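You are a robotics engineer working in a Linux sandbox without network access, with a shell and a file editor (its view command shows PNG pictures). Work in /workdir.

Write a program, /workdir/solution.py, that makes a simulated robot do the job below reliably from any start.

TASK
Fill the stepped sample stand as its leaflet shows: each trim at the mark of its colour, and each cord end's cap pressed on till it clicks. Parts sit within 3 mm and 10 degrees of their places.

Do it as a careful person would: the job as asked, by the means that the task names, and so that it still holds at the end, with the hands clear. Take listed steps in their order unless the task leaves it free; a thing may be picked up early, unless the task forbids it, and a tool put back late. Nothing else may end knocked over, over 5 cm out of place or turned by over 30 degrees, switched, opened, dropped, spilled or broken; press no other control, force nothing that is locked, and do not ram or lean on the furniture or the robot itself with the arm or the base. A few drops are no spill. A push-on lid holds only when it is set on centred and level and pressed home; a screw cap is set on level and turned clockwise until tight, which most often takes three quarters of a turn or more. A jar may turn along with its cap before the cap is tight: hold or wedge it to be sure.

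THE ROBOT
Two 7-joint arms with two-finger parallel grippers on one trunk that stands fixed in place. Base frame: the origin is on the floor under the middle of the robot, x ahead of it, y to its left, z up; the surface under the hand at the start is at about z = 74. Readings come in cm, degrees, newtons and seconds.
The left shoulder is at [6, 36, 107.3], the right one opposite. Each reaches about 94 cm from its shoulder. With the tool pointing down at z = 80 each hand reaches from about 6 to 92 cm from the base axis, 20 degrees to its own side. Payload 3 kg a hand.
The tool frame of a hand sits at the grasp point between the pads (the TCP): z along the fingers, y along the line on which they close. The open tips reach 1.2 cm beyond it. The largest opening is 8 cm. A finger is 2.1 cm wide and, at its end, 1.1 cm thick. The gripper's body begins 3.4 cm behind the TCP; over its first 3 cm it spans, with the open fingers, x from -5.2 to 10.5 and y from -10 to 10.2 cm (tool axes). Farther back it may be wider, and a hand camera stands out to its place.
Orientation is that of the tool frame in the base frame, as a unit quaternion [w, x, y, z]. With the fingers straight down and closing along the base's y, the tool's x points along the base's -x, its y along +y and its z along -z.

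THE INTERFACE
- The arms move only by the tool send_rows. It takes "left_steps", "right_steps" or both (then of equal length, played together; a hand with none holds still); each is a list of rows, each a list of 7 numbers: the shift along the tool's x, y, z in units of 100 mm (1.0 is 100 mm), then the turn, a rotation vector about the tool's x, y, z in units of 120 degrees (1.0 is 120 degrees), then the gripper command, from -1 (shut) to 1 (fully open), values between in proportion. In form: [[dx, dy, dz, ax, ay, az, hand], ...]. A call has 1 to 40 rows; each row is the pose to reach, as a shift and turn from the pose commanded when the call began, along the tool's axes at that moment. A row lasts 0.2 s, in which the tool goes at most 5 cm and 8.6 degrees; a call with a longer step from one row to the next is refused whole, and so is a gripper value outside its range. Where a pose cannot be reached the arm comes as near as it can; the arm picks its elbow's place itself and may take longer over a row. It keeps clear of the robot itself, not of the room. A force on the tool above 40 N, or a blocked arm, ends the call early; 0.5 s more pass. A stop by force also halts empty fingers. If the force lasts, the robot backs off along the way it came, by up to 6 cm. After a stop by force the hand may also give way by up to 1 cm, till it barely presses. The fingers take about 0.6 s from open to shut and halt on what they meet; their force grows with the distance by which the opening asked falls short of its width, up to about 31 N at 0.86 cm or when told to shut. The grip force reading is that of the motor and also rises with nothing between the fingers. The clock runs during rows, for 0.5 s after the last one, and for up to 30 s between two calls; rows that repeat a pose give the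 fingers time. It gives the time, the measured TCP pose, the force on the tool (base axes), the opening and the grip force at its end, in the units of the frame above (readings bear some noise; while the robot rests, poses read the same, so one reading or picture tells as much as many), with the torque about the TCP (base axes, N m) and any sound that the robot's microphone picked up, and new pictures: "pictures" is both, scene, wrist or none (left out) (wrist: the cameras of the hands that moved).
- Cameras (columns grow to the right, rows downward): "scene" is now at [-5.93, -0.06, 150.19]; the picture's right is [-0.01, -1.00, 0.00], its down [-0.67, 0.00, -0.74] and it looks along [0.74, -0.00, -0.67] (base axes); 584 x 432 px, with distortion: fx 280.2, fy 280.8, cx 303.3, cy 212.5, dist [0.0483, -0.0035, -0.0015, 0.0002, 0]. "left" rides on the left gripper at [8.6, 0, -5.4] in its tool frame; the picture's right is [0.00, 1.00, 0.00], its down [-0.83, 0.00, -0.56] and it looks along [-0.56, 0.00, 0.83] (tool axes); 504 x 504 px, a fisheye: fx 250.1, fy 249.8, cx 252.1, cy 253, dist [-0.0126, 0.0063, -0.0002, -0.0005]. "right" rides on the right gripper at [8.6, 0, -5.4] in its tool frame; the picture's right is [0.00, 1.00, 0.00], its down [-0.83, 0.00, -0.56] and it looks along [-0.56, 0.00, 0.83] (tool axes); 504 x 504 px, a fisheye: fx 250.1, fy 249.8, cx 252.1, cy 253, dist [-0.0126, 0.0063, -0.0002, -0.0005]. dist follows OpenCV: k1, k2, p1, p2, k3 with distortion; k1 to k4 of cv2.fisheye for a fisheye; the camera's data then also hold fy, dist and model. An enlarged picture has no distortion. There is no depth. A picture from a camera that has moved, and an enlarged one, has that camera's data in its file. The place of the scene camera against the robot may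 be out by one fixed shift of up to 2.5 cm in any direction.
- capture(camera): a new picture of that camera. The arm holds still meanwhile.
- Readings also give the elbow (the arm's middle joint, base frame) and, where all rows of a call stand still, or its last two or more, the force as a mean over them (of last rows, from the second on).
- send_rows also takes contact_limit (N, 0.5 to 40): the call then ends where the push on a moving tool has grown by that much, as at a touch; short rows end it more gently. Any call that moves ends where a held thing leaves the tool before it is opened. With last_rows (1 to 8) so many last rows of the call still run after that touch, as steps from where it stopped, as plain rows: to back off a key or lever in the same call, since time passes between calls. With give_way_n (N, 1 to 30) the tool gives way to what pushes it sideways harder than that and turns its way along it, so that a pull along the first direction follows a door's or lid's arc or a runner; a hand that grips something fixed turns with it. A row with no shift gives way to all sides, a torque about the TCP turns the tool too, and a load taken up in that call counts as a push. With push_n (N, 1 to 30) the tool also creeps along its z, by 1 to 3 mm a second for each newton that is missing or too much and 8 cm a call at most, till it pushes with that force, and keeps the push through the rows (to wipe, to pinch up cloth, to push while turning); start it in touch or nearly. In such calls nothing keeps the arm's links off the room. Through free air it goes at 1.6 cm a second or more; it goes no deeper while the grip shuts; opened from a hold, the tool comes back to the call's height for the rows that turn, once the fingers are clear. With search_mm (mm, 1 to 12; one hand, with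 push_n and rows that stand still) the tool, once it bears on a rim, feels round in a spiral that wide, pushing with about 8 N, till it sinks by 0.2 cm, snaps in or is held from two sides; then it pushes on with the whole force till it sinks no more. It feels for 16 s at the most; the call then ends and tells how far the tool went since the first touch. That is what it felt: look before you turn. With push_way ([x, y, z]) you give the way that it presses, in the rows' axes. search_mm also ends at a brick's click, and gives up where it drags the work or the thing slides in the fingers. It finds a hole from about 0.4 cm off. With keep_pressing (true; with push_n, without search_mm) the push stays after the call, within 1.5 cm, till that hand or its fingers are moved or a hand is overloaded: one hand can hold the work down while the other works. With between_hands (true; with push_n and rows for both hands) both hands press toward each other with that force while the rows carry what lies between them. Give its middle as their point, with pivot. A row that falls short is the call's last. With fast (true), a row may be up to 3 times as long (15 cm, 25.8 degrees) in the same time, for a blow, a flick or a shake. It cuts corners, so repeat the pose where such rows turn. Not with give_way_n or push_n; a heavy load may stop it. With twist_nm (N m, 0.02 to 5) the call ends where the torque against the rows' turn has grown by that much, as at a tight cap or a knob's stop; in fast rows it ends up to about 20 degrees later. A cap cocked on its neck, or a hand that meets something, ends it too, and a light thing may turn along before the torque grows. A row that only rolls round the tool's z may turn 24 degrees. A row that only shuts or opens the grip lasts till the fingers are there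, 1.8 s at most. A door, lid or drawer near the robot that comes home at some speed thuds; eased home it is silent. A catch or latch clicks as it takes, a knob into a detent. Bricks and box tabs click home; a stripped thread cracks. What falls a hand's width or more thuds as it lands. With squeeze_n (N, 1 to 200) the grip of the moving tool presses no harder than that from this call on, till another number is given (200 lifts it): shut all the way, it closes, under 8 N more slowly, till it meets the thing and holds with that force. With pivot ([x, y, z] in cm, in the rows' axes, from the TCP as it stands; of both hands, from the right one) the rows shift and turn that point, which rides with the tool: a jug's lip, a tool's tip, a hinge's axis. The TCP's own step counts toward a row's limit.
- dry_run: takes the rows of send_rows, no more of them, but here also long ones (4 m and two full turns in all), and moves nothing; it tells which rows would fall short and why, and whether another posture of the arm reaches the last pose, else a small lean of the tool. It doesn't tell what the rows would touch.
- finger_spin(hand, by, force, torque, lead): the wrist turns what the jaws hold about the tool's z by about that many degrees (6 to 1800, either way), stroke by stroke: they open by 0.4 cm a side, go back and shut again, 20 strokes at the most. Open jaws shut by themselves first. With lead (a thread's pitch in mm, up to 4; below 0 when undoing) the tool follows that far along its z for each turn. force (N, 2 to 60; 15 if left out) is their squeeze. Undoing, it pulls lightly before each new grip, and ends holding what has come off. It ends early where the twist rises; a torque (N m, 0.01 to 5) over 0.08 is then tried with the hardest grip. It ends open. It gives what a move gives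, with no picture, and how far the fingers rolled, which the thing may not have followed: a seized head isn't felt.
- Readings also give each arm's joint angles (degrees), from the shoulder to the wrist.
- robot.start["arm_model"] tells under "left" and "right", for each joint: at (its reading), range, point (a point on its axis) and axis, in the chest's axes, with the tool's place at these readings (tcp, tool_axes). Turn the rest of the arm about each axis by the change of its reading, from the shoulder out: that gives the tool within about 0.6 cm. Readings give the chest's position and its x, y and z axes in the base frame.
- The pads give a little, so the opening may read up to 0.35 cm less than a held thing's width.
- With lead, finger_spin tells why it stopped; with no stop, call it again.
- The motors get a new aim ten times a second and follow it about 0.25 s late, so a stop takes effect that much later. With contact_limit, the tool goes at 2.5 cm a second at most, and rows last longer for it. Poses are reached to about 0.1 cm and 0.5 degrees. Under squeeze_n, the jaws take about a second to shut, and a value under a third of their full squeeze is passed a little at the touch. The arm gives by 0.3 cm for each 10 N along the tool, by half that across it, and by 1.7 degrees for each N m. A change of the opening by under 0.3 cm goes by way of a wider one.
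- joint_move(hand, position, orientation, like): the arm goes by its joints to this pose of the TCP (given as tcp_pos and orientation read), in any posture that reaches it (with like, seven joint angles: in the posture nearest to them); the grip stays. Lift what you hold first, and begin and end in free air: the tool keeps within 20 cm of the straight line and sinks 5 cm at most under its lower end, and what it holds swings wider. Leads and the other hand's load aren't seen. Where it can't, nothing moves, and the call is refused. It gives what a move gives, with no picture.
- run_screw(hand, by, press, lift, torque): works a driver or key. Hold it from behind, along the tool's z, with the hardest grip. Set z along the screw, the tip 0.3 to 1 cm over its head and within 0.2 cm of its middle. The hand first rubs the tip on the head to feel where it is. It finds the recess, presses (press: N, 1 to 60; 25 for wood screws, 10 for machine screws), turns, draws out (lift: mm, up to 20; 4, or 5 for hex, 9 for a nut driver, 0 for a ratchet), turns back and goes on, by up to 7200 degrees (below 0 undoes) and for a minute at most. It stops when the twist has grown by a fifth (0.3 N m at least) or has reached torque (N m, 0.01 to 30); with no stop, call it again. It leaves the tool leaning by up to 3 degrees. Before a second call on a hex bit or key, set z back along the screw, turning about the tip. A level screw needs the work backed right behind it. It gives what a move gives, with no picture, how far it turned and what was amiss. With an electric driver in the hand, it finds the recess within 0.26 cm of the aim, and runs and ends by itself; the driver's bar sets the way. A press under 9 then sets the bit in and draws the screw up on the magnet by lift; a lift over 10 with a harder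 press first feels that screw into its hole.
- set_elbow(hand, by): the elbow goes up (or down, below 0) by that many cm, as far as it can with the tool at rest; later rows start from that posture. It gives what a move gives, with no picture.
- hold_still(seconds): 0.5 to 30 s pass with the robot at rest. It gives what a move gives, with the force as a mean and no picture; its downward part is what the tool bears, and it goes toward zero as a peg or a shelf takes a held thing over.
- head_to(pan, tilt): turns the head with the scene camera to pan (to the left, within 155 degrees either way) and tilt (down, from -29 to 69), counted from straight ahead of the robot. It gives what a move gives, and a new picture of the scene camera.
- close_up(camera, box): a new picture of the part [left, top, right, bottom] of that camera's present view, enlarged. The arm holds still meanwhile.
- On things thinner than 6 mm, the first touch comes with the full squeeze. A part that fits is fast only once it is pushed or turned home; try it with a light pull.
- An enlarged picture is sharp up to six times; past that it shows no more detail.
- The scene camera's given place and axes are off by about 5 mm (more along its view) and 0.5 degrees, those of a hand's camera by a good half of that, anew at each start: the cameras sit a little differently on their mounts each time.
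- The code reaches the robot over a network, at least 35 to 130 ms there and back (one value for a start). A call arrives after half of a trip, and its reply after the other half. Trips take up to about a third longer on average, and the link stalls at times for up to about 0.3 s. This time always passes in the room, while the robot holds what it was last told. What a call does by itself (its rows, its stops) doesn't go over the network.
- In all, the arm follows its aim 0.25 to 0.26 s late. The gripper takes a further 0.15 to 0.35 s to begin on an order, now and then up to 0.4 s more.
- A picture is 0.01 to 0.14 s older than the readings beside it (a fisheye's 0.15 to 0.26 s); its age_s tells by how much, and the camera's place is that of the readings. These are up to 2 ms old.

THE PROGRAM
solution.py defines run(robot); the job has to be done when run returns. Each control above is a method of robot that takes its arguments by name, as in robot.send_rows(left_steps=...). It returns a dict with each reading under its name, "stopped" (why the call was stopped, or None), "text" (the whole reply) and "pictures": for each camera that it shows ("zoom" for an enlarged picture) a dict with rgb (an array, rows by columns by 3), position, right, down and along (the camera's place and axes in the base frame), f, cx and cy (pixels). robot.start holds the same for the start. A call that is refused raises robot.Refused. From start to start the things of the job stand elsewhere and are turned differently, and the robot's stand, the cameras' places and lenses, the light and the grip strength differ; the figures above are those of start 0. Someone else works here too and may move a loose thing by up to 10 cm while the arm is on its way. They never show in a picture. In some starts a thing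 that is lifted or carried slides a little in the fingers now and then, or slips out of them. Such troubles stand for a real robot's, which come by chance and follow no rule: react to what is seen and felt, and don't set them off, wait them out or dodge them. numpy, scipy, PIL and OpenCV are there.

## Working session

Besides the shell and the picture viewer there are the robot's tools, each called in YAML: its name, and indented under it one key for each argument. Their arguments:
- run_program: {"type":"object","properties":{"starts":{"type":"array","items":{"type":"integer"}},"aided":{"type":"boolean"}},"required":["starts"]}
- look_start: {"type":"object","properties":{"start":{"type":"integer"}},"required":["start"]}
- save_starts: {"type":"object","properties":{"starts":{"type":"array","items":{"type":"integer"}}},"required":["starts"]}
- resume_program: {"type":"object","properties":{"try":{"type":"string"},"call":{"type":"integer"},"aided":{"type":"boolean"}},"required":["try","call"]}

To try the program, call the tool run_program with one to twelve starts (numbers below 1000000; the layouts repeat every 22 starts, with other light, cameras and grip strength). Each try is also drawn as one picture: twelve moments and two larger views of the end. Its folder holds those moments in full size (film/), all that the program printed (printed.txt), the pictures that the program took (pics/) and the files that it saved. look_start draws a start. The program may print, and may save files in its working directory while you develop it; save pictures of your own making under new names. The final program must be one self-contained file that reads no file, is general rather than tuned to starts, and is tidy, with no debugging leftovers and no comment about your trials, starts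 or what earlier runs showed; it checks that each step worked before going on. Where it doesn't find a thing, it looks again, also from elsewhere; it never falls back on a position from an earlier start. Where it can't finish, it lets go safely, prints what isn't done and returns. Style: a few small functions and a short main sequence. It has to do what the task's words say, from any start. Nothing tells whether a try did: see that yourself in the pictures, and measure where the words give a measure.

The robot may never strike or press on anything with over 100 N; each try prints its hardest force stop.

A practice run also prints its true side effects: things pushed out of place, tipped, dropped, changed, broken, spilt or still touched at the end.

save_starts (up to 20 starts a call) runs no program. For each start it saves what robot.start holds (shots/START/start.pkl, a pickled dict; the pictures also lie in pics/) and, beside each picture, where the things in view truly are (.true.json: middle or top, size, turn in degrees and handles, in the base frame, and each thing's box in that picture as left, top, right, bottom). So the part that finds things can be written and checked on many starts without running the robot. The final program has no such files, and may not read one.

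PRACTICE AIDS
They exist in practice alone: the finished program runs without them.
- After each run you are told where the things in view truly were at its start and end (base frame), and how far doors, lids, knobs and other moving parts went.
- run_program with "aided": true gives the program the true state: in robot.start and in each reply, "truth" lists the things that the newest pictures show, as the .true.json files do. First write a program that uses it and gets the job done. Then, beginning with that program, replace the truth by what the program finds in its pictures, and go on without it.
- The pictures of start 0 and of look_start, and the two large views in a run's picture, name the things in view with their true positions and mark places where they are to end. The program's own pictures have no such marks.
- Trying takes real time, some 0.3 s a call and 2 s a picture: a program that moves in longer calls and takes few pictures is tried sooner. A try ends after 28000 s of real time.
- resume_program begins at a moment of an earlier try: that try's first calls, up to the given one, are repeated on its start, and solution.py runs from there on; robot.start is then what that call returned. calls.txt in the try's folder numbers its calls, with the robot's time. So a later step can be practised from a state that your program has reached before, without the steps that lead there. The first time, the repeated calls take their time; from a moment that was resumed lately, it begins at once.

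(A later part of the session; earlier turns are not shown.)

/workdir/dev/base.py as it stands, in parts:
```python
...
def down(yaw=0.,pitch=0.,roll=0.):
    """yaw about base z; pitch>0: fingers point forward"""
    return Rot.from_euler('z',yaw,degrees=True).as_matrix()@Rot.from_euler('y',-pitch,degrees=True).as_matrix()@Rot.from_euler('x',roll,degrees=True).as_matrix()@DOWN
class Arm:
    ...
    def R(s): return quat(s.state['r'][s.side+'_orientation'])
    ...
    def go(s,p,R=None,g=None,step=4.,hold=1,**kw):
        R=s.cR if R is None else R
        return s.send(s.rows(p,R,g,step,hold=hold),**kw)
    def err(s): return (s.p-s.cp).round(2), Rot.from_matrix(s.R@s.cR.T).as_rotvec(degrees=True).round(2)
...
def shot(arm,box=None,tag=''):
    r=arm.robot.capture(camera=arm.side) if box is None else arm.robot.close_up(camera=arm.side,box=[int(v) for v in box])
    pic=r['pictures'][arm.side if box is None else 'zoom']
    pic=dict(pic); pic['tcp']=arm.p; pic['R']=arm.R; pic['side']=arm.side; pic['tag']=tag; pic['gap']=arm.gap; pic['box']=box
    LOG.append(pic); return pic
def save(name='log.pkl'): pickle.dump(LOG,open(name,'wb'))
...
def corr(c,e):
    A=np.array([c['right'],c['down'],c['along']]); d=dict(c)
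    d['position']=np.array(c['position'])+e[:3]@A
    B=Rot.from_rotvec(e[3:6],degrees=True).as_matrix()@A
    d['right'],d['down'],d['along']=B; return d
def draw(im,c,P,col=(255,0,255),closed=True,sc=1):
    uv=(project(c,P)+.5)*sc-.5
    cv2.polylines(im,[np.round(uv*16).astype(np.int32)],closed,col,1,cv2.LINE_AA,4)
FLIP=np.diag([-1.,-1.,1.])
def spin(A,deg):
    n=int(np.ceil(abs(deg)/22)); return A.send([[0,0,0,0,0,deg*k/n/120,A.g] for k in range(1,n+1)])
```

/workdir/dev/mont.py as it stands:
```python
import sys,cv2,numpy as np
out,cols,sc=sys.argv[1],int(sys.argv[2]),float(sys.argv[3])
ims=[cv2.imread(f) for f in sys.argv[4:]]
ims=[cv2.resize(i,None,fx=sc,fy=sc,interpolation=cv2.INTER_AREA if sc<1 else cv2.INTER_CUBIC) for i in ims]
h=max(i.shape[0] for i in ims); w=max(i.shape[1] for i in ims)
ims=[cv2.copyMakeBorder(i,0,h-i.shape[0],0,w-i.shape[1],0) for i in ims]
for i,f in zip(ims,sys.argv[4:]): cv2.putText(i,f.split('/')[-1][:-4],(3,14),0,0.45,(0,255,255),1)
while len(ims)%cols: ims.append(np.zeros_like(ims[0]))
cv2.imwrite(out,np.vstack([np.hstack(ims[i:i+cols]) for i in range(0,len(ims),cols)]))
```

```bash
cd /workdir/runs/007_start0; cat printed.txt | cut -c1-230 | head -130; python ../../dev/mont.py /tmp/m.png 6 .6 $(ls pics/*zoom.png)
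```

```text
      err [-0.1  -0.12 -0.28] [ 0.02  0.13 -0.12]
      err [0.04 0.05 0.1 ] [-0.01  0.13 -0.01]
      err [0.05 0.05 0.01] [-0.01  0.13 -0.01]
      err [0.04 0.05 0.  ] [-0.01  0.13 -0.01]
   down t 15.5 [68.16 25.89 77.13] F [ 0.2 -0.9 -0.2] None gap 4.18 0.1 []
      err [-0.02 -0.06  0.12] [-0.01  0.13 -0.01]
      err [-0.02 -0.06  0.11] [-0.01  0.13 -0.01]
      err [-0.02  0.02 -0.15] [-0.01  0.13 -0.01]
      err [-0.02  0.02 -0.02] [-0.01  0.13 -0.01]
   shut t 19.8 [68.15 25.81 77.24] F [ 0.1  0.5 -0.2] [0.04, -0.12, -0.42] gap 2.94 16.0 []
   up t 22.2 [68.06 25.81 83.67] F [-0.3 -0.7 -0.6] None gap 2.94 16.1 []
      err [0.27 0.18 0.14] [0.11 0.13 0.03]
      err [-0.03 -0.07 -0.07] [0.11 0.13 0.03]
      err [0.   0.07 0.01] [0.11 0.13 0.03]
      err [-0.11 -0.03 -0.08] [0.11 0.13 0.03]
STOP left stopped in row 5 (left hand): the force on the tool changed by as much as was asked; the commanded pose now lies on the row's line, as far along as the tool got
   in t 30.3 [89.36 12.79 81.73] F [-0.2 -0.1 -0.4] None gap 2.94 16.3 ["stopped in row 5 (left hand): the force on the tool changed by as much as was asked; the commanded pose now lies on the row's line, as far along as the tool 
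   to go [ 0.13 -0.04  0.68]
   open t 31.8 [89.27 12.92 81.7 ] F [ 0.2 -0.1 -0.2] [-0.07, -0.07, 0.08] gap 3.82 0.0 []
      err [ 0.07 -0.06 -0.16] [-0.1  -0.06 -0.27]
      err [-0.02 -0.08 -0.07] [-0.1  -0.06 -0.27]
      err [0.09 0.02 0.02] [-0.1  -0.06 -0.27]
      err [-0.07 -0.07  0.03] [-0.14 -0.07 -0.16]
   down t 42.4 [64.95 32.75 77.42] F [-0.5  0.   0.8] None gap 6.24 0.0 []
      err [ 0.03  0.04 -0.13] [-0.1  -0.06 -0.27]
      err [-0.07  0.02 -0.02] [-0.1  -0.06 -0.27]
      err [-0.01 -0.06  0.1 ] [-0.14 -0.07 -0.16]
      err [-0.02 -0.04 -0.04] [-0.14 -0.07 -0.16]
   shut t 47.4 [64.9  32.79 77.23] F [ 0.1 -0.4 -0.8] [0.13, 0.03, 0.03] gap 4.92 15.0 []
   up t 49.9 [64.98 32.8  83.54] F [-1.6 -0.1 -0.4] None gap 4.92 14.9 []
      err [-0.01 -0.34 -0.32] [-0.11 -0.06 -0.04]
      err [-0.03  0.    0.12] [-0.17 -0.06 -0.19]
      err [-0.04  0.11  0.01] [-0.17 -0.06 -0.19]
      err [ 0.05  0.01 -0.1 ] [-0.11 -0.06 -0.04]
STOP left stopped in row 4 (left hand): the force on the tool changed by as much as was asked; the commanded pose now lies on the row's line, as far along as the tool got
   in t 59.8 [83.4  -6.65 80.12] F [ 0.7 -0.7  0.2] None gap 4.92 15.2 ["stopped in row 4 (left hand): the force on the tool changed by as much as was asked; the commanded pose now lies on the row's line, as far along as the tool 
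   to go [ 0.09 -0.07  0.63]
   open t 61.3 [83.39 -6.65 80.12] F [0.2 0.  0.6] [0.01, -0.18, 0.37] gap 5.87 0.1 []
      err [-0.    0.15  0.15] [ 0.04  0.07 -0.11]
      err [-0.02 -0.05 -0.1 ] [ 0.04  0.07 -0.11]
      err [-0.01 -0.03 -0.07] [ 0.04  0.07 -0.11]
      err [-0.   -0.03  0.06] [ 0.04  0.07 -0.11]
   down t 73.9 [83.5  -6.49 79.55] F [-0.5 -0.4  0.2] None gap 6.19 0.1 []
      err [-0.08 -0.09 -0.06] [ 0.04  0.07 -0.11]
      err [-0.06  0.01  0.04] [ 0.04  0.07 -0.11]
      err [ 0.03 -0.07 -0.04] [ 0.04  0.07 -0.11]
      err [-0.07  0.   -0.05] [ 0.04  0.07 -0.11]
   shut t 78.6 [83.44 -6.6  79.36] F [0.8 0.6 0. ] [0.32, -0.09, -0.07] gap 5.61 13.5 []
STOP right stopped in row 3 (right hand): the held thing left the tool; the commanded pose is now the measured one
   up t 81.0 [83.39 -6.8  85.29] F [0.3 0.1 0.8] None gap 1.2 0.0 []
      err [-0.22  0.24  0.08] [-0.18  0.03 -0.18]
      err [ 0.03  0.   -0.04] [-0.18  0.03 -0.18]
      err [ 0.14 -0.1  -0.03] [-0.18  0.03 -0.18]
      err [ 0.13 -0.09 -0.05] [-0.18  0.03 -0.18]
STOP right stopped in row 5 (right hand): the force on the tool changed by as much as was asked; the commanded pose now lies on the row's line, as far along as the tool got
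   in t 88.5 [89.05 -8.13 80.99] F [-0.3  0.2 -0.6] None gap 0.01 24.1 ["stopped in row 5 (right hand): the force on the tool changed by as much as was asked; the commanded pose now lies on the row's line, as far along as the tool
   to go [ 0.09  0.05 -0.1 ]
   open t 90.1 [89.08 -8.07 81.1 ] F [0.8 1.  2.1] [-0.11, 0.56, 1.05] gap 5.78 0.0 []
      err [ 0.1  -0.03 -0.16] [0.36 0.17 0.37]
      err [-0.    0.06  0.07] [0.36 0.17 0.37]
      err [-0.03 -0.1   0.09] [0.36 0.17 0.37]
      err [-0.06  0.03 -0.04] [0.36 0.17 0.37]
   down t 99.6 [ 80.96 -34.75  77.69] F [ 0.5  0.3 -0.6] None gap 3.38 0.1 []
      err [0.03 0.05 0.1 ] [0.36 0.17 0.37]
      err [-0.1  -0.05  0.  ] [0.36 0.17 0.37]
      err [ 0.03 -0.08  0.01] [0.36 0.17 0.37]
      err [0.02 0.06 0.  ] [0.36 0.17 0.37]
   shut t 104.9 [ 80.96 -34.75  77.79] F [-0.7  0.8  0.4] [0.06, 0.05, 0.1] gap 2.12 15.6 []
   up t 107.3 [ 80.81 -34.72  84.36] F [-0.7 -0.6 -0.9] None gap 2.12 14.8 []
      err [-0.01  0.12  0.3 ] [ 0.11 -0.07  0.45]
      err [ 0.02 -0.11 -0.05] [ 0.07 -0.08  0.55]
      err [ 0.01 -0.04  0.04] [ 0.07 -0.08  0.55]
      err [-0.09  0.07 -0.05] [ 0.07 -0.08  0.55]
STOP right stopped in row 5 (right hand): the force on the tool changed by as much as was asked; the commanded pose now lies on the row's line, as far along as the tool got
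   in t 117.5 [77.43 14.14 79.01] F [ 0.2 -0.3 -0.1] None gap 2.12 14.8 ["stopped in row 5 (right hand): the force on the tool changed by as much as was asked; the commanded pose now lies on the row's line, as far along as the too
   to go [0.01 0.07 0.62]
   open t 119.0 [77.44 14.14 79.01] F [0.  0.3 0.4] [0.17, 0.07, 0.05] gap 2.99 0.0 []
      err [-0.04 -0.26  0.09] [-0.14  0.03 -0.29]
      err [-0.16  0.06 -0.01] [-0.14  0.03 -0.29]
      err [-0.04  0.07  0.01] [-0.14  0.03 -0.29]
      err [ 0.06 -0.06 -0.11] [-0.14  0.03 -0.29]
   down t 130.1 [ 76.23 -28.03  77.04] F [ 0.1 -0.3  0.3] None gap 3.41 0.1 []
      err [0.06 0.13 0.1 ] [-0.14  0.03 -0.29]
      err [-0.04  0.04 -0.01] [-0.03  0.03 -0.25]
      err [-0.04 -0.06 -0.11] [-0.14  0.03 -0.29]
      err [-0.04  0.05  0.  ] [-0.14  0.03 -0.29]
   shut t 135.1 [ 76.25 -27.85  77.25] F [-0.1  0.3 -0.4] [0.04, -0.09, -0.05] gap 2.11 14.9 []
   up t 137.5 [ 76.1  -27.88  83.87] F [ 0.4 -0.6  0.8] None gap 2.11 14.9 []
      err [-0.15  0.02 -0.04] [ 0.06  0.11 -0.3 ]
      err [0.04 0.02 0.  ] [ 0.06  0.11 -0.3 ]
      err [0.04 0.01 0.11] [ 0.06  0.11 -0.3 ]
      err [-0.03  0.   -0.05] [ 0.02  0.09 -0.2 ]
   in t 147.5 [77.36 14.01 79.93] F [ 0.7 -1.3  3.2] None gap 2.11 14.3 ['heard: snap']
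   to go [-0.06 -0.06 -0.01]
   press t 148.9 [77.4  14.08 79.92] F [ 0.6 -2.   5.7] [0.4, -1.38, 5.33] gap 2.11 14.4 []
   press t 150.3 [77.47 14.12 79.9 ] F [-1.6 -1.3  6. ] [-0.22, -1.11, 6.51] gap 2.11 14.7 []
   press t 151.7 [77.52 14.16 79.89] F [-0.6 -2.   7.3] [-1.16, -2.15, 8.26] gap 2.11 14.7 []
   press t 153.0 [77.52 14.16 79.88] F [-1.7 -0.2 11.2] [-1.0, -1.09, 9.98] gap 2.11 14.7 []
   press t 154.4 [77.52 14.21 79.87] F [-1.8 -3.5 10.1] [-1.7, -2.38, 10.63] gap 2.11 14.2 []
   open t 156.7 [77.52 14.18 79.95] F [0.4 0.2 0.6] [0.02, 0.04, 0.23] gap 3.0 0.1 []
      err [-0.22  0.16 -0.1 ] [ 0.18  0.16 -0.43]
      err [ 0.04 -0.05  0.08] [ 0.18  0.16 -0.43]
      err [-0.05 -0.06  0.01] [ 0.18  0.16 -0.43]
      err [ 0.07 -0.06  0.04] [ 0.18  0.16 -0.43]
   down t 165.8 [ 67.95 -10.89  76.02] F [ 0.6  0.5 -0.2] None gap 3.48 0.0 []
      err [-0.01 -0.11  0.07] [ 0.18  0.16 -0.43]
      err [-0.1   0.06 -0.16] [ 0.18  0.16 -0.43]
      err [0.01 0.05 0.09] [ 0.18  0.16 -0.43]
      err [ 0.   -0.05 -0.01] [ 0.18  0.16 -0.43]
   shut t 171.1 [ 67.83 -11.04  76.09] F [-0.3 -0.3 -0.2] [-0.05, -0.27, 0.11] gap 2.19 15.4 []
   up t 173.6 [ 67.96 -10.99  82.69] F [-0.4  0.  -0.8] None gap 2.19 15.3 []
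      err [-0.16 -0.1  -0.01] [ 0.13  0.15 -0.1 ]
      err [ 0.04 -0.03  0.02] [ 0.13  0.15 -0.1 ]
      err [-0.12  0.04 -0.  ] [ 0.15  0.02 -0.08]
      err [ 0.08  0.03 -0.08] [ 0.13  0.15 -0.1 ]
STOP right stopped in row 3 (right hand): the force on the tool changed by as much as was asked; the commanded pose now lies on the row's line, as far along as the tool got
   in t 180.5 [77.9  -0.65 79.21] F [-1.2  0.4  0.4] None gap 2.19 14.6 ["stopped in row 3 (right hand): the force on the tool changed by as much as was asked; the commanded pose now lies on the row's line, as far along as the too
   to go [ 0.01 -0.05  1.62]
   open t 181.9 [77.89 -0.56 79.2 ] F [ 0.  -0.1 -0.4] [-0.2, -0.13, 0.33] gap 3.05 0.1 []
```

View /tmp/m.png

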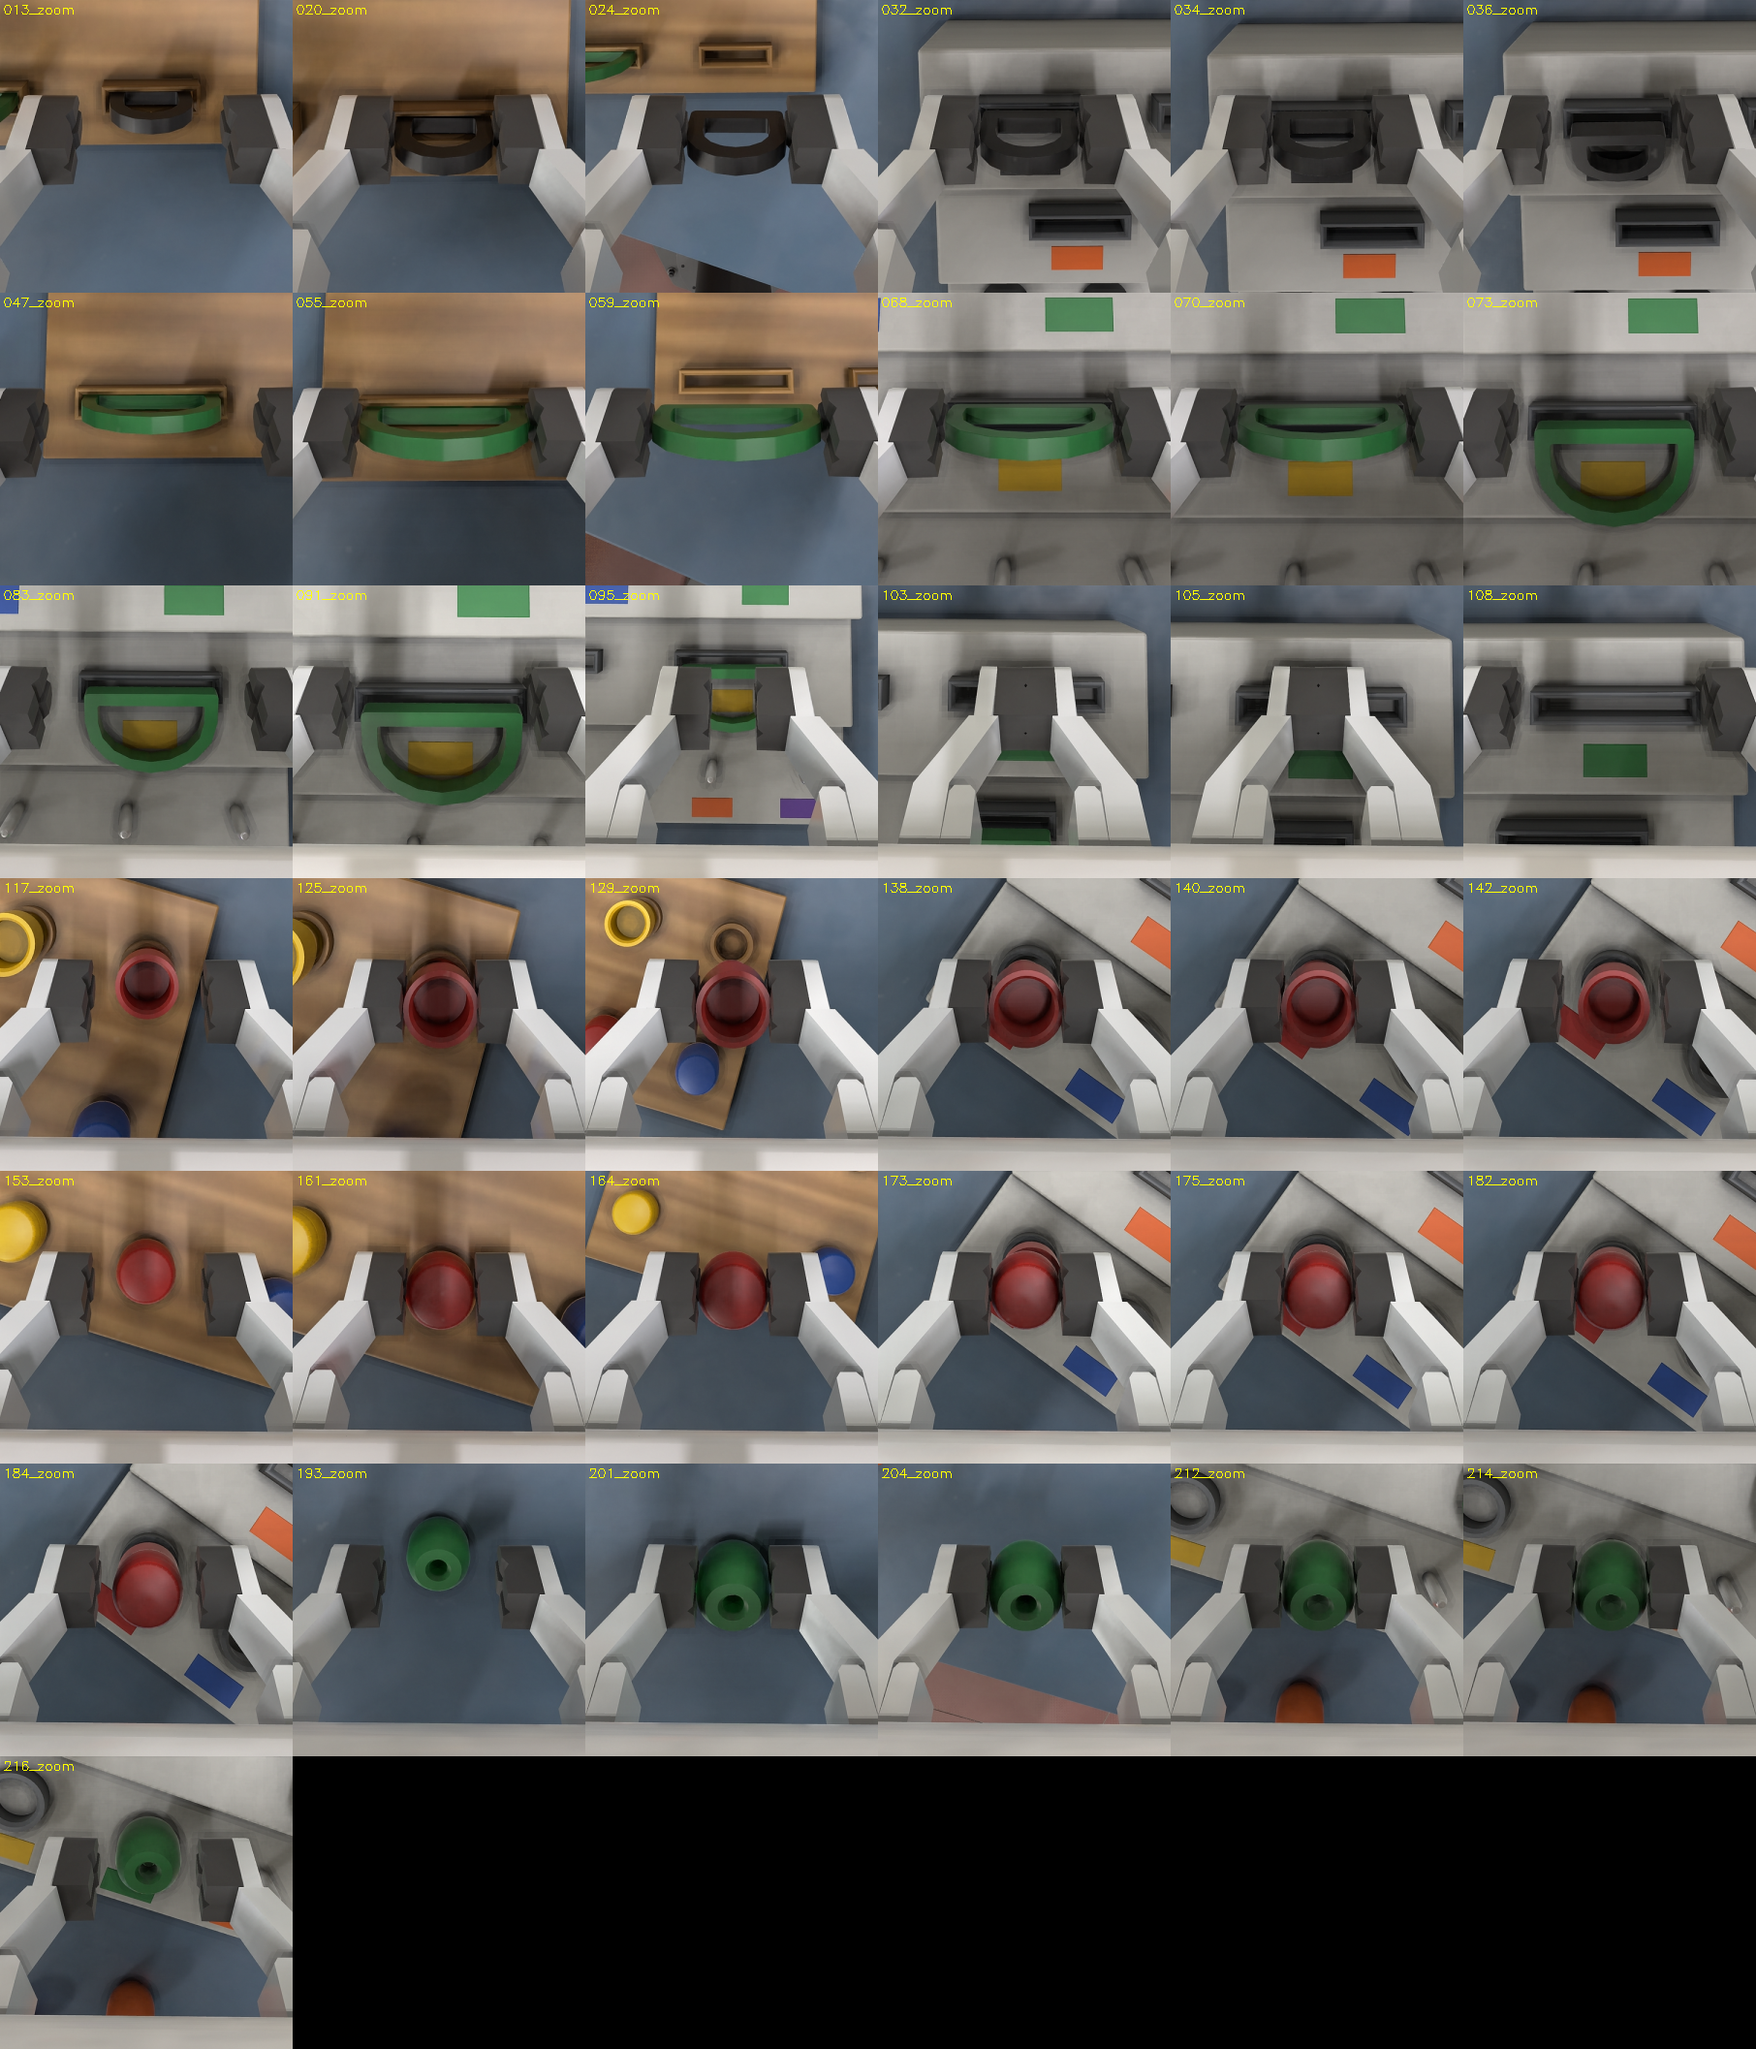

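```bash
cd /workdir; cat > /tmp/c.py <<'E'
import sys; sys.path.insert(0,'/workdir/dev')
from base import *
E,M=pickle.load(open('/tmp/ba.pkl','rb'))
LOG=[corr(c,E[c['side']]) for c in pickle.load(open('runs/007_start0/log.pkl','rb'))]
def rect(x,y,a,b,z): return np.array([[x-a,y-b,z],[x+a,y-b,z],[x+a,y+b,z],[x-a,y+b,z]])
def ring(foot,yaw,w,off):
    H=1.275+.425*w; t=np.linspace(0,np.pi,11); pts=[(w/2,0)]+[(w/2*np.cos(a),1+(H-1)*np.sin(a)) for a in t]+[(-w/2,0)]
    d=np.array([np.cos(np.radians(yaw)),np.sin(np.radians(yaw)),0]); n=np.array([-d[1],d[0],0])
    return np.array([foot+off*d+v*n+[0,0,h] for v,h in pts])
ims=[]
def carry(P,a,b): return (P-LOG[a]['tcp'])@LOG[a]['R']@LOG[b]['R'].T+LOG[b]['tcp']
for i in (6,7,8,9,10,17):
    c=LOG[i]; im=cv2.resize(c['rgb'],None,fx=2,fy=2,interpolation=cv2.INTER_CUBIC); im=(255*(im/255)**.6).astype(np.uint8)
    for x,y,z,w in((83.33,-6.58,77.08,5),(88.87,-8.18,78.68,5)):
        draw(im,c,rect(x,y,.55,w/2+.35,z+.7),sc=2); draw(im,c,rect(x-2.08,y,.5,1.1,z),sc=2)
    for off in(-.25,.25):
        P=ring(np.array([65,32.8,74.88]),21,5,off)
        if i>7: P=carry(P,7,i)
        if i<17: draw(im,c,P,(255,255,0),sc=2)
    ims.append(im[200:750,100:900]); print(c['tcp'],P[0],P[-1])
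cv2.imwrite('/tmp/m.png',np.vstack([np.hstack(ims[:2]),np.hstack(ims[2:4]),np.hstack(ims[4:])])[...,::-1])
E
python /tmp/c.py
```

```text
[64.98 32.75 79.27] [64.33747523 35.22354305 74.88      ] [66.12931498 30.55564092 74.88      ]
[64.9  32.79 77.23] [64.33747523 35.22354305 74.88      ] [66.12931498 30.55564092 74.88      ]
[64.98 32.8  83.54] [64.41747523 35.23354305 81.19      ] [66.20931498 30.56564092 81.19      ]
[83.38 -6.57 80.39] [83.72840198 -4.09541629 78.04135839] [83.73080398 -9.09541533 78.0394065 ]
[83.4  -6.65 80.12] [83.74400809 -4.1754196  77.7707073 ] [83.74642643 -9.17541864 77.76876091]
[89.08 -8.07 81.1 ] [89.28283668 -5.59554584 78.73420208] [ 89.24460432 -10.59539703  78.72906114]
```

View /tmp/m.png

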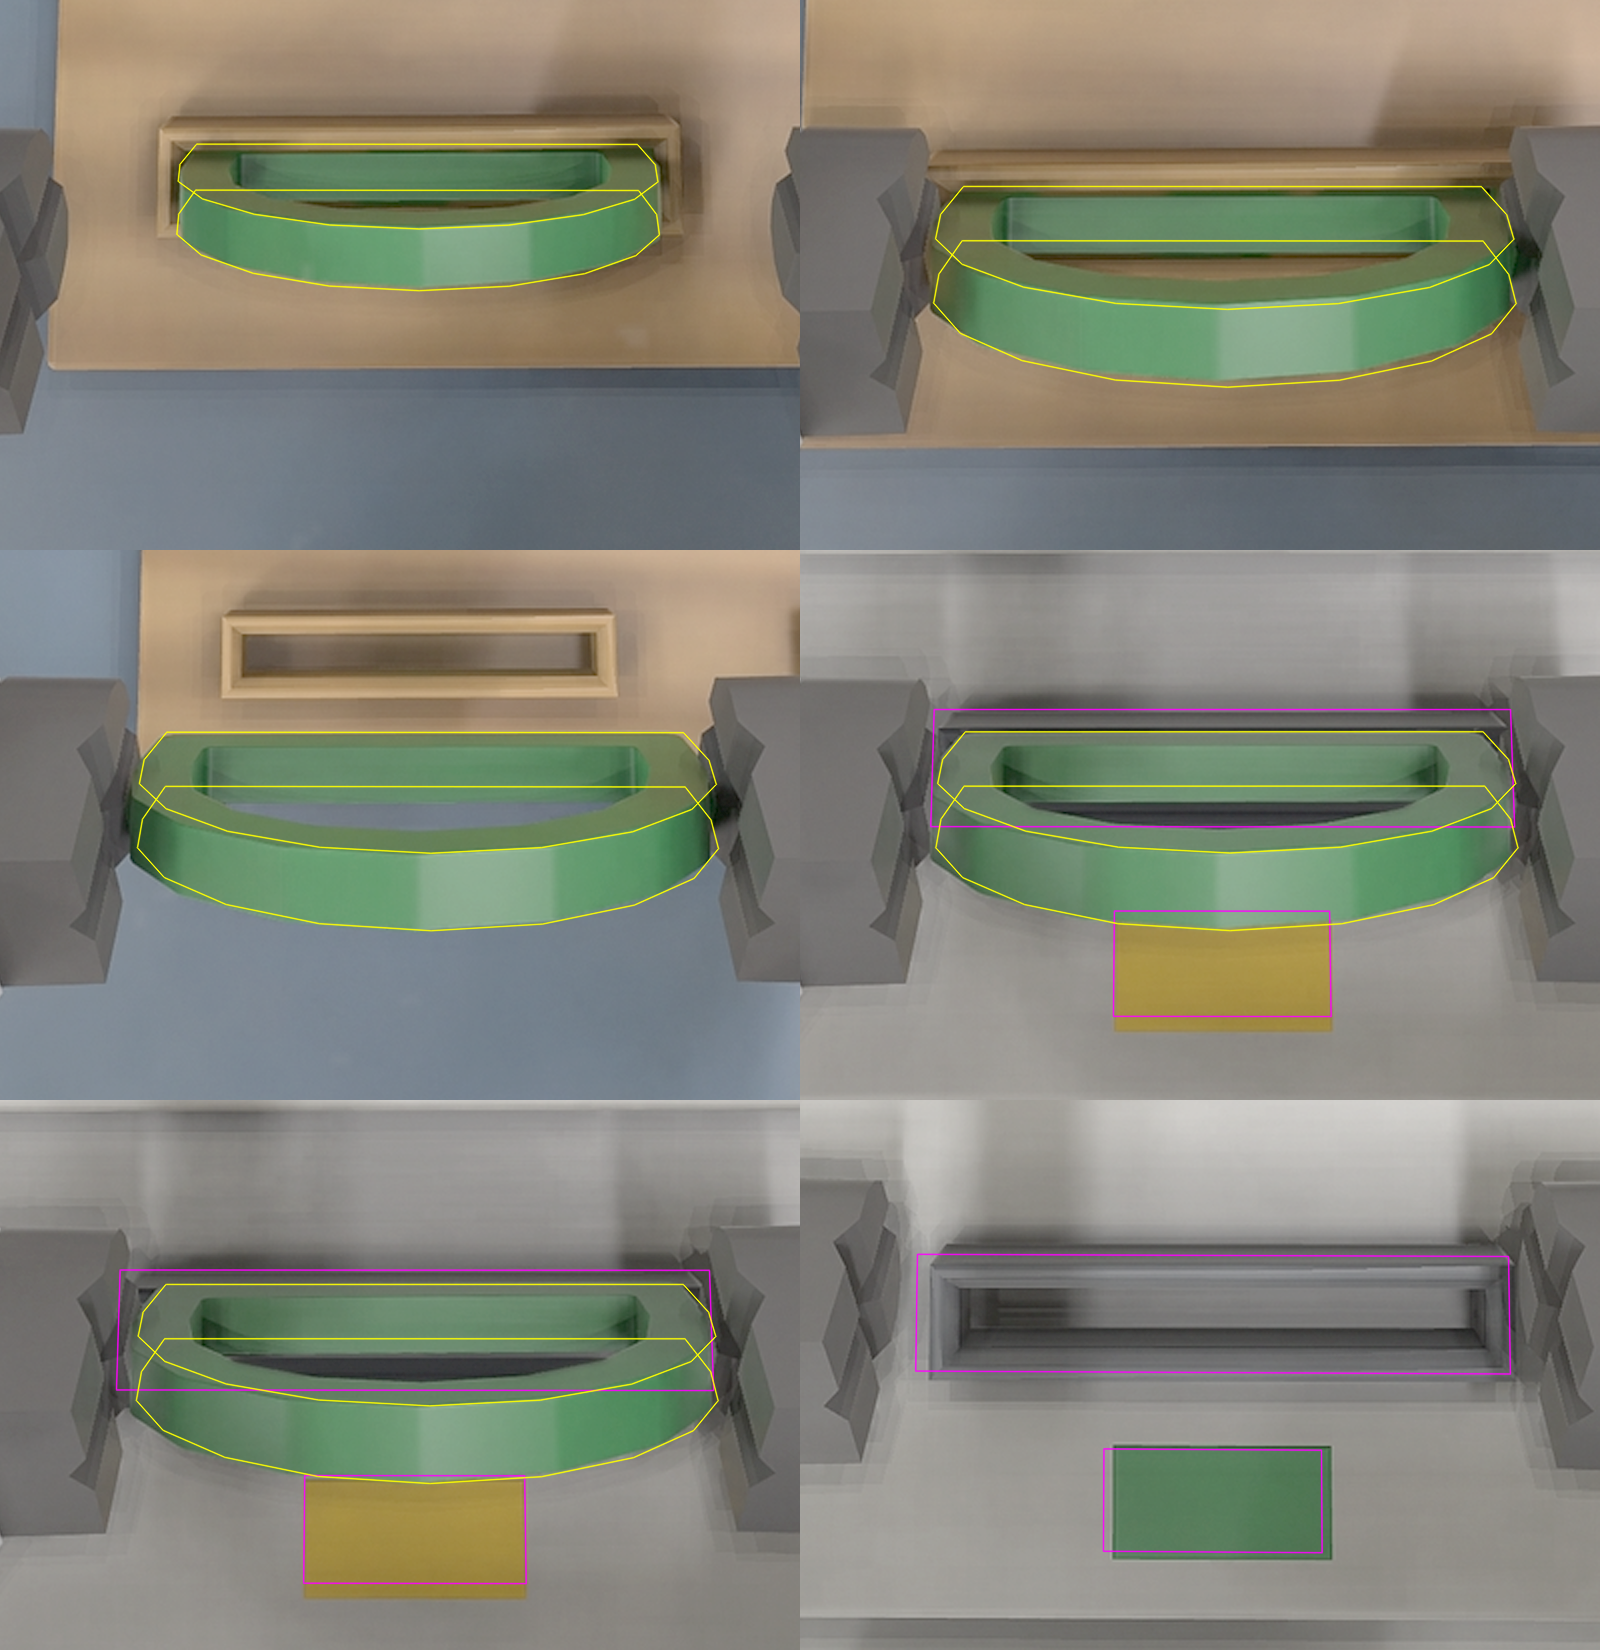

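```bash
cd /workdir; cat > solution.py <<'E'
import sys; sys.path.insert(0,'/workdir/dev')
from base import *
def run(robot):
    st={'r':robot.start}
    L=Arm(robot,'left',st); R=Arm(robot,'right',st)
    L.go([60,40,95],down()); R.go([60,-30,95],down())
    spin(L,180); spin(R,-180)
    rng=np.random.default_rng(0)
    for A,p,o in ((R,[88.6,-.6,82],(0,50)),(R,[77,9,80],(30,25)),(L,[88.8,12.8,82],(0,28))):
        p=np.array(p); Q=down(*o)@FLIP
        A.go(p+[-8,0,8],Q); A.go(p+[0,0,3],Q)
        c=shot(A)
        for rep in range(5):
            off=np.r_[rng.uniform(-.2,.2,2),0]
            A.go(p+off+[0,0,2.5],Q,hold=0); out=[]
            A.go(p+off+[0,0,1],Q,step=.5,hold=1); out.append(A.err()[0])
            if rep<3:
                A.go(A.cp,hold=1); out.append(A.err()[0])
            else: out.append(out[-1])
            A.go(p+off+[0,0,.6],Q,step=.2,hold=1,contact_limit=8); out.append(A.err()[0])
            A.go(p+off,Q,step=.2,hold=1,contact_limit=8); out.append(A.err()[0])
            print(A.side,rep,*out,st['r'][A.side+'_joint angles'])
        c=shot(A)
        A.go(p+[-8,0,8],Q); c=shot(A)
        if o[1]==25: A.go([60,-35,95])
    save()
E
```

```text
(no output)
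```

run_program:
  starts: [0,1]

```text
start 0: the program ran to its end; ended at 112 s after 92 calls; force stops 0; side effects: none; picture: runs/008_start0/film.png
truly, at the start (base frame, cm): d-ring middle [67.8, 25.7, 76.2], turned -69.0 degrees; d-ring middle [74.7, 36.5, 76.3], turned -69.0 degrees; d-ring middle [82.3, 31.3, 76.4], turned -69.0 degrees; d-ring middle [65.0, 32.8, 76.6], turned -69.0 degrees; strap slider middle [77.5, 29.4, 76.3], turned -69.0 degrees; strap slider middle [69.9, 34.6, 76.3], turned -69.0 degrees; strap slider middle [79.6, 38.4, 76.3], turned -69.0 degrees; cord end bell middle [80.9, -34.7, 76.2], turned -106.0 degrees; cord end bell middle [83.7, -24.7, 76.2], turned -106.0 degrees; cord end bell middle [82.3, -29.7, 76.2], turned -106.0 degrees; cord bead middle [67.4, -11.2, 75.1], turned -85.0 degrees; cord bead middle [67.9, -3.3, 75.1], turned -69.0 degrees; cord bead middle [64.3, 1.5, 75.1], turned -128.0 degrees; cord end cap middle [76.2, -27.9, 75.8], turned -106.0 degrees; cord end cap middle [74.7, -32.9, 75.8], turned -106.0 degrees; cord end cap middle [77.6, -22.9, 75.8], turned -106.0 degrees
truly, at the end (base frame, cm): d-ring middle [67.8, 25.7, 76.2], turned -69.0 degrees; d-ring middle [74.7, 36.5, 76.3], turned -69.0 degrees; d-ring middle [82.3, 31.3, 76.4], turned -69.0 degrees; d-ring middle [65.0, 32.8, 76.6], turned -69.0 degrees; strap slider middle [77.5, 29.4, 76.3], turned -69.0 degrees; strap slider middle [69.9, 34.6, 76.3], turned -69.0 degrees; strap slider middle [79.6, 38.4, 76.3], turned -69.0 degrees; cord end bell middle [80.9, -34.7, 76.2], turned -106.0 degrees; cord end bell middle [83.7, -24.7, 76.2], turned -106.0 degrees; cord end bell middle [82.3, -29.7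, 76.2], turned -106.0 degrees; cord bead middle [67.4, -11.2, 75.1], turned -85.0 degrees; cord bead middle [67.9, -3.3, 75.1], turned -69.0 degrees; cord bead middle [64.3, 1.5, 75.1], turned -128.0 degrees; cord end cap middle [76.2, -27.9, 75.8], turned -106.0 degrees; cord end cap middle [74.7, -32.9, 75.8], turned -106.0 degrees; cord end cap middle [77.6, -22.9, 75.8], turned -106.0 degrees
right 0 [-0.07  0.01  0.12] [-0.07  0.01  0.13] [-0.07  0.01  0.1 ] [-0.03 -0.02 -0.04] [27.6, 80.6, -11.7, 40.3, -38.7, 18.5, -117.1]
right 1 [-0.05  0.03  0.04] [-0.05  0.04  0.05] [-0.02  0.05  0.09] [ 0.03  0.03 -0.01] [27.9, 79.7, -12.0, 42.0, -39.3, 17.8, -116.1]
right 2 [-0.06 -0.04  0.03] [-0.06 -0.04  0.02] [-0.16 -0.12  0.01] [-0.05 -0.1  -0.01] [27.4, 81.3, -11.1, 38.9, -38.7, 19.1, -117.6]
right 3 [-0.05 -0.04  0.03] [-0.05 -0.04  0.03] [-0.08 -0.14  0.01] [0.02 0.07 0.06] [27.4, 81.3, -10.9, 38.8, -38.8, 19.3, -117.6]
right 4 [-0.02  0.07  0.02] [-0.02  0.07  0.02] [-0.03  0.06  0.05] [-0.11  0.04 -0.05] [27.6, 80.8, -11.2, 39.9, -39.3, 18.9, -116.7]
right 0 [-0.03  0.12 -0.07] [-0.04  0.12 -0.08] [ 0.04  0.08 -0.04] [ 0.04  0.04 -0.1 ] [19.1, 68.9, 20.7, 60.6, -33.8, 30.2, -160.9]
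right 1 [-0.    0.07 -0.22] [-0.    0.07 -0.21] [ 0.02 -0.04 -0.11] [ 0.04  0.05 -0.05] [19.1, 68.9, 20.8, 60.5, -33.9, 30.3, -160.9]
right 2 [-0.03 -0.    0.  ] [-0.03 -0.01  0.01] [ 0.03 -0.    0.07] [ 0.04 -0.03  0.01] [19.0, 68.7, 20.9, 60.8, -34.1, 30.2, -160.8]
right 3 [ 0.13 -0.03  0.08] [ 0.13 -0.03  0.08] [0.11 0.17 0.04] [ 0.03  0.02 -0.01] [19.2, 69.2, 21.0, 60.0, -34.1, 30.6, -160.8]
right 4 [-0.01 -0.04 -0.05] [-0.01 -0.04 -0.05] [0.02 0.   0.02] [0.04 0.02 0.07] [19.0, 68.5, 20.9, 61.3, -34.4, 30.1, -160.3]
left 0 [0.03 0.08 0.1 ] [0.03 0.09 0.11] [0.08 0.08 0.04] [-0.05  0.08  0.01] [13.8, 68.1, 4.0, 56.2, -20.6, 30.1, -150.2]
left 1 [-0.02  0.02  0.03] [-0.02  0.02  0.03] [0.05 0.04 0.03] [0.03 0.16 0.02] [13.4, 68.9, 4.4, 54.6, -20.7, 30.8, -150.8]
left 2 [-0.09 -0.06  0.07] [-0.09 -0.06  0.06] [-0.04 -0.02  0.15] [-0.06  0.07  0.09] [13.4, 68.6, 4.6, 55.1, -21.1, 30.7, -150.4]
left 3 [-0.04  0.06  0.16] [-0.04  0.06  0.16] [-0.03 -0.04  0.1 ] [ 0.08 -0.06  0.  ] [13.2, 69.6, 5.0, 53.5, -21.3, 31.4, -150.7]
left 4 [ 0.09 -0.04  0.06] [ 0.09 -0.04  0.06] [ 0.02  0.05 -0.03] [ 0.02  0.03 -0.04] [13.1, 69.1, 5.1, 54.4, -21.7, 30.9, -150.3]

start 1: the program ran to its end; ended at 113 s after 92 calls; force stops 0; side effects: none; picture: runs/008_start1/film.png
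truly, at the start (base frame, cm): d-ring middle [67.9, 31.9, 76.2], turned -103.0 degrees; d-ring middle [79.8, 36.9, 76.3], turned -103.0 degrees; d-ring middle [83.1, 28.3, 76.4], turned -103.0 degrees; d-ring middle [69.7, 39.3, 76.6], turned -103.0 degrees; strap slider middle [78.1, 29.5, 76.3], turned -103.0 degrees; strap slider middle [74.8, 38.1, 76.3], turned -103.0 degrees; strap slider middle [84.9, 35.7, 76.3], turned -103.0 degrees; cord end bell middle [77.6, -31.5, 76.2], turned -83.0 degrees; cord end bell middle [76.3, -21.2, 76.2], turned -83.0 degrees; cord end bell middle [76.9, -26.4, 76.2], turned -83.0 degrees; cord bead middle [62.3, 5.5, 75.1], turned -104.0 degrees; cord bead middle [65.0, 12.2, 75.1], turned -71.0 degrees; cord bead middle [66.9, -4.5, 75.1], turned -93.0 degrees; cord end cap middle [70.6, -27.2, 75.8], turned -83.0 degrees; cord end cap middle [71.2, -32.3, 75.8], turned -83.0 degrees; cord end cap middle [69.9, -22.0, 75.8], turned -83.0 degrees
truly, at the end (base frame, cm): d-ring middle [67.9, 31.9, 76.2], turned -103.0 degrees; d-ring middle [79.8, 36.9, 76.3], turned -103.0 degrees; d-ring middle [83.1, 28.3, 76.4], turned -103.0 degrees; d-ring middle [69.7, 39.3, 76.6], turned -103.0 degrees; strap slider middle [78.1, 29.5, 76.3], turned -103.0 degrees; strap slider middle [74.8, 38.1, 76.3], turned -103.0 degrees; strap slider middle [84.9, 35.7, 76.3], turned -103.0 degrees; cord end bell middle [77.6, -31.5, 76.2], turned -83.0 degrees; cord end bell middle [76.3, -21.2, 76.2], turned -83.0 degrees; cord end bell middle [76.9, -26.4, 76.2], turned -83.0 degrees; cord bead middle [62.3, 5.5, 75.1], turned -104.0 degrees; cord bead middle [65.0, 12.2, 75.1], turned -71.0 degrees; cord bead middle [66.9, -4.5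, 75.1], turned -93.0 degrees; cord end cap middle [70.6, -27.2, 75.8], turned -83.0 degrees; cord end cap middle [71.2, -32.3, 75.8], turned -83.0 degrees; cord end cap middle [69.9, -22.0, 75.8], turned -83.0 degrees
right 0 [-0.04  0.    0.02] [-0.04  0.01  0.04] [-0.05  0.03  0.03] [-0.04  0.04  0.02] [28.2, 80.6, -12.9, 40.6, -37.2, 18.0, -117.5]
right 1 [-0.01 -0.02 -0.04] [ 0.   -0.02 -0.02] [-0.01  0.    0.02] [ 0.09 -0.02  0.03] [28.3, 79.6, -13.2, 42.3, -37.9, 17.3, -116.6]
right 2 [ 0.01 -0.06 -0.1 ] [ 0.01 -0.06 -0.11] [-0.01 -0.05 -0.02] [-0.03 -0.04 -0.07] [27.8, 81.8, -12.1, 38.3, -37.0, 19.0, -118.3]
right 3 [-0.04  0.06 -0.01] [-0.04  0.06 -0.01] [ 0.07  0.02 -0.01] [ 0.03  0.05 -0.04] [27.8, 81.6, -12.0, 38.6, -37.3, 19.0, -118.1]
right 4 [ 0.06 -0.02  0.01] [ 0.06 -0.02  0.01] [ 0.05 -0.01  0.07] [ 0.01  0.03 -0.02] [27.9, 81.4, -12.0, 39.0, -37.6, 18.9, -117.8]
right 0 [ 0.    0.02 -0.09] [ 0.    0.02 -0.08] [-0.01  0.11 -0.07] [ 0.    0.09 -0.01] [19.3, 68.6, 20.2, 60.9, -32.8, 29.8, -161.5]
right 1 [ 0.09  0.04 -0.02] [ 0.08  0.04 -0.03] [ 0.04  0.02 -0.03] [ 0.01  0.03 -0.04] [19.2, 68.7, 20.3, 60.9, -32.9, 29.9, -161.5]
right 2 [0.02 0.07 0.03] [0.02 0.07 0.04] [ 0.07 -0.07 -0.06] [ 0.03 -0.03  0.06] [19.1, 68.5, 20.4, 61.1, -33.1, 29.9, -161.3]
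right 3 [ 0.04  0.01 -0.07] [ 0.04  0.01 -0.07] [-0.03  0.   -0.01] [-0.04  0.    0.04] [19.3, 68.8, 20.5, 60.7, -33.2, 30.1, -161.3]
right 4 [-0.03  0.04  0.02] [-0.03  0.04  0.02] [-0.01  0.03  0.  ] [0.   0.03 0.03] [19.1, 68.4, 20.5, 61.5, -33.5, 29.7, -160.9]
left 0 [-0.06  0.   -0.02] [-0.06  0.    0.  ] [-0.08  0.13 -0.01] [-0.05  0.02 -0.09] [13.8, 68.2, 4.0, 56.2, -21.1, 29.9, -149.6]
left 1 [ 0.01 -0.02 -0.02] [ 0.   -0.01 -0.02] [-0.04  0.01 -0.08] [0.02 0.   0.05] [13.5, 69.0, 4.5, 54.6, -21.2, 30.7, -150.1]
left 2 [-0.02 -0.07  0.06] [-0.02 -0.07  0.07] [-0.03  0.04  0.02] [-0.01 -0.06  0.07] [13.5, 68.9, 4.6, 54.7, -21.6, 30.7, -149.7]
left 3 [-0.05  0.01  0.08] [-0.05  0.01  0.08] [-0.01 -0.    0.09] [-0.02 -0.    0.06] [13.1, 69.0, 5.0, 54.4, -21.8, 30.9, -150.0]
left 4 [-0.03  0.05 -0.02] [-0.03  0.05 -0.02] [-0.03  0.05  0.01] [-0.08  0.02  0.06] [13.1, 68.6, 5.1, 55.2, -22.2, 30.6, -149.6]
```

```bash
cd /workdir; ls runs; cat runs/008_start0/printed.txt runs/009_start1/printed.txt
```

```text
002_start0
003_start0
004_start0
005_start0
006_start0
007_start0
008_start0
008_start1
right 0 [-0.07  0.01  0.12] [-0.07  0.01  0.13] [-0.07  0.01  0.1 ] [-0.03 -0.02 -0.04] [27.6, 80.6, -11.7, 40.3, -38.7, 18.5, -117.1]
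right 1 [-0.05  0.03  0.04] [-0.05  0.04  0.05] [-0.02  0.05  0.09] [ 0.03  0.03 -0.01] [27.9, 79.7, -12.0, 42.0, -39.3, 17.8, -116.1]
right 2 [-0.06 -0.04  0.03] [-0.06 -0.04  0.02] [-0.16 -0.12  0.01] [-0.05 -0.1  -0.01] [27.4, 81.3, -11.1, 38.9, -38.7, 19.1, -117.6]
right 3 [-0.05 -0.04  0.03] [-0.05 -0.04  0.03] [-0.08 -0.14  0.01] [0.02 0.07 0.06] [27.4, 81.3, -10.9, 38.8, -38.8, 19.3, -117.6]
right 4 [-0.02  0.07  0.02] [-0.02  0.07  0.02] [-0.03  0.06  0.05] [-0.11  0.04 -0.05] [27.6, 80.8, -11.2, 39.9, -39.3, 18.9, -116.7]
right 0 [-0.03  0.12 -0.07] [-0.04  0.12 -0.08] [ 0.04  0.08 -0.04] [ 0.04  0.04 -0.1 ] [19.1, 68.9, 20.7, 60.6, -33.8, 30.2, -160.9]
right 1 [-0.    0.07 -0.22] [-0.    0.07 -0.21] [ 0.02 -0.04 -0.11] [ 0.04  0.05 -0.05] [19.1, 68.9, 20.8, 60.5, -33.9, 30.3, -160.9]
right 2 [-0.03 -0.    0.  ] [-0.03 -0.01  0.01] [ 0.03 -0.    0.07] [ 0.04 -0.03  0.01] [19.0, 68.7, 20.9, 60.8, -34.1, 30.2, -160.8]
right 3 [ 0.13 -0.03  0.08] [ 0.13 -0.03  0.08] [0.11 0.17 0.04] [ 0.03  0.02 -0.01] [19.2, 69.2, 21.0, 60.0, -34.1, 30.6, -160.8]
right 4 [-0.01 -0.04 -0.05] [-0.01 -0.04 -0.05] [0.02 0.   0.02] [0.04 0.02 0.07] [19.0, 68.5, 20.9, 61.3, -34.4, 30.1, -160.3]
left 0 [0.03 0.08 0.1 ] [0.03 0.09 0.11] [0.08 0.08 0.04] [-0.05  0.08  0.01] [13.8, 68.1, 4.0, 56.2, -20.6, 30.1, -150.2]
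left 1 [-0.02  0.02  0.03] [-0.02  0.02  0.03] [0.05 0.04 0.03] [0.03 0.16 0.02] [13.4, 68.9, 4.4, 54.6, -20.7, 30.8, -150.8]
left 2 [-0.09 -0.06  0.07] [-0.09 -0.06  0.06] [-0.04 -0.02  0.15] [-0.06  0.07  0.09] [13.4, 68.6, 4.6, 55.1, -21.1, 30.7, -150.4]
left 3 [-0.04  0.06  0.16] [-0.04  0.06  0.16] [-0.03 -0.04  0.1 ] [ 0.08 -0.06  0.  ] [13.2, 69.6, 5.0, 53.5, -21.3, 31.4, -150.7]
left 4 [ 0.09 -0.04  0.06] [ 0.09 -0.04  0.06] [ 0.02  0.05 -0.03] [ 0.02  0.03 -0.04] [13.1, 69.1, 5.1, 54.4, -21.7, 30.9, -150.3]cat: runs/009_start1/printed.txt: No such file or directory
```

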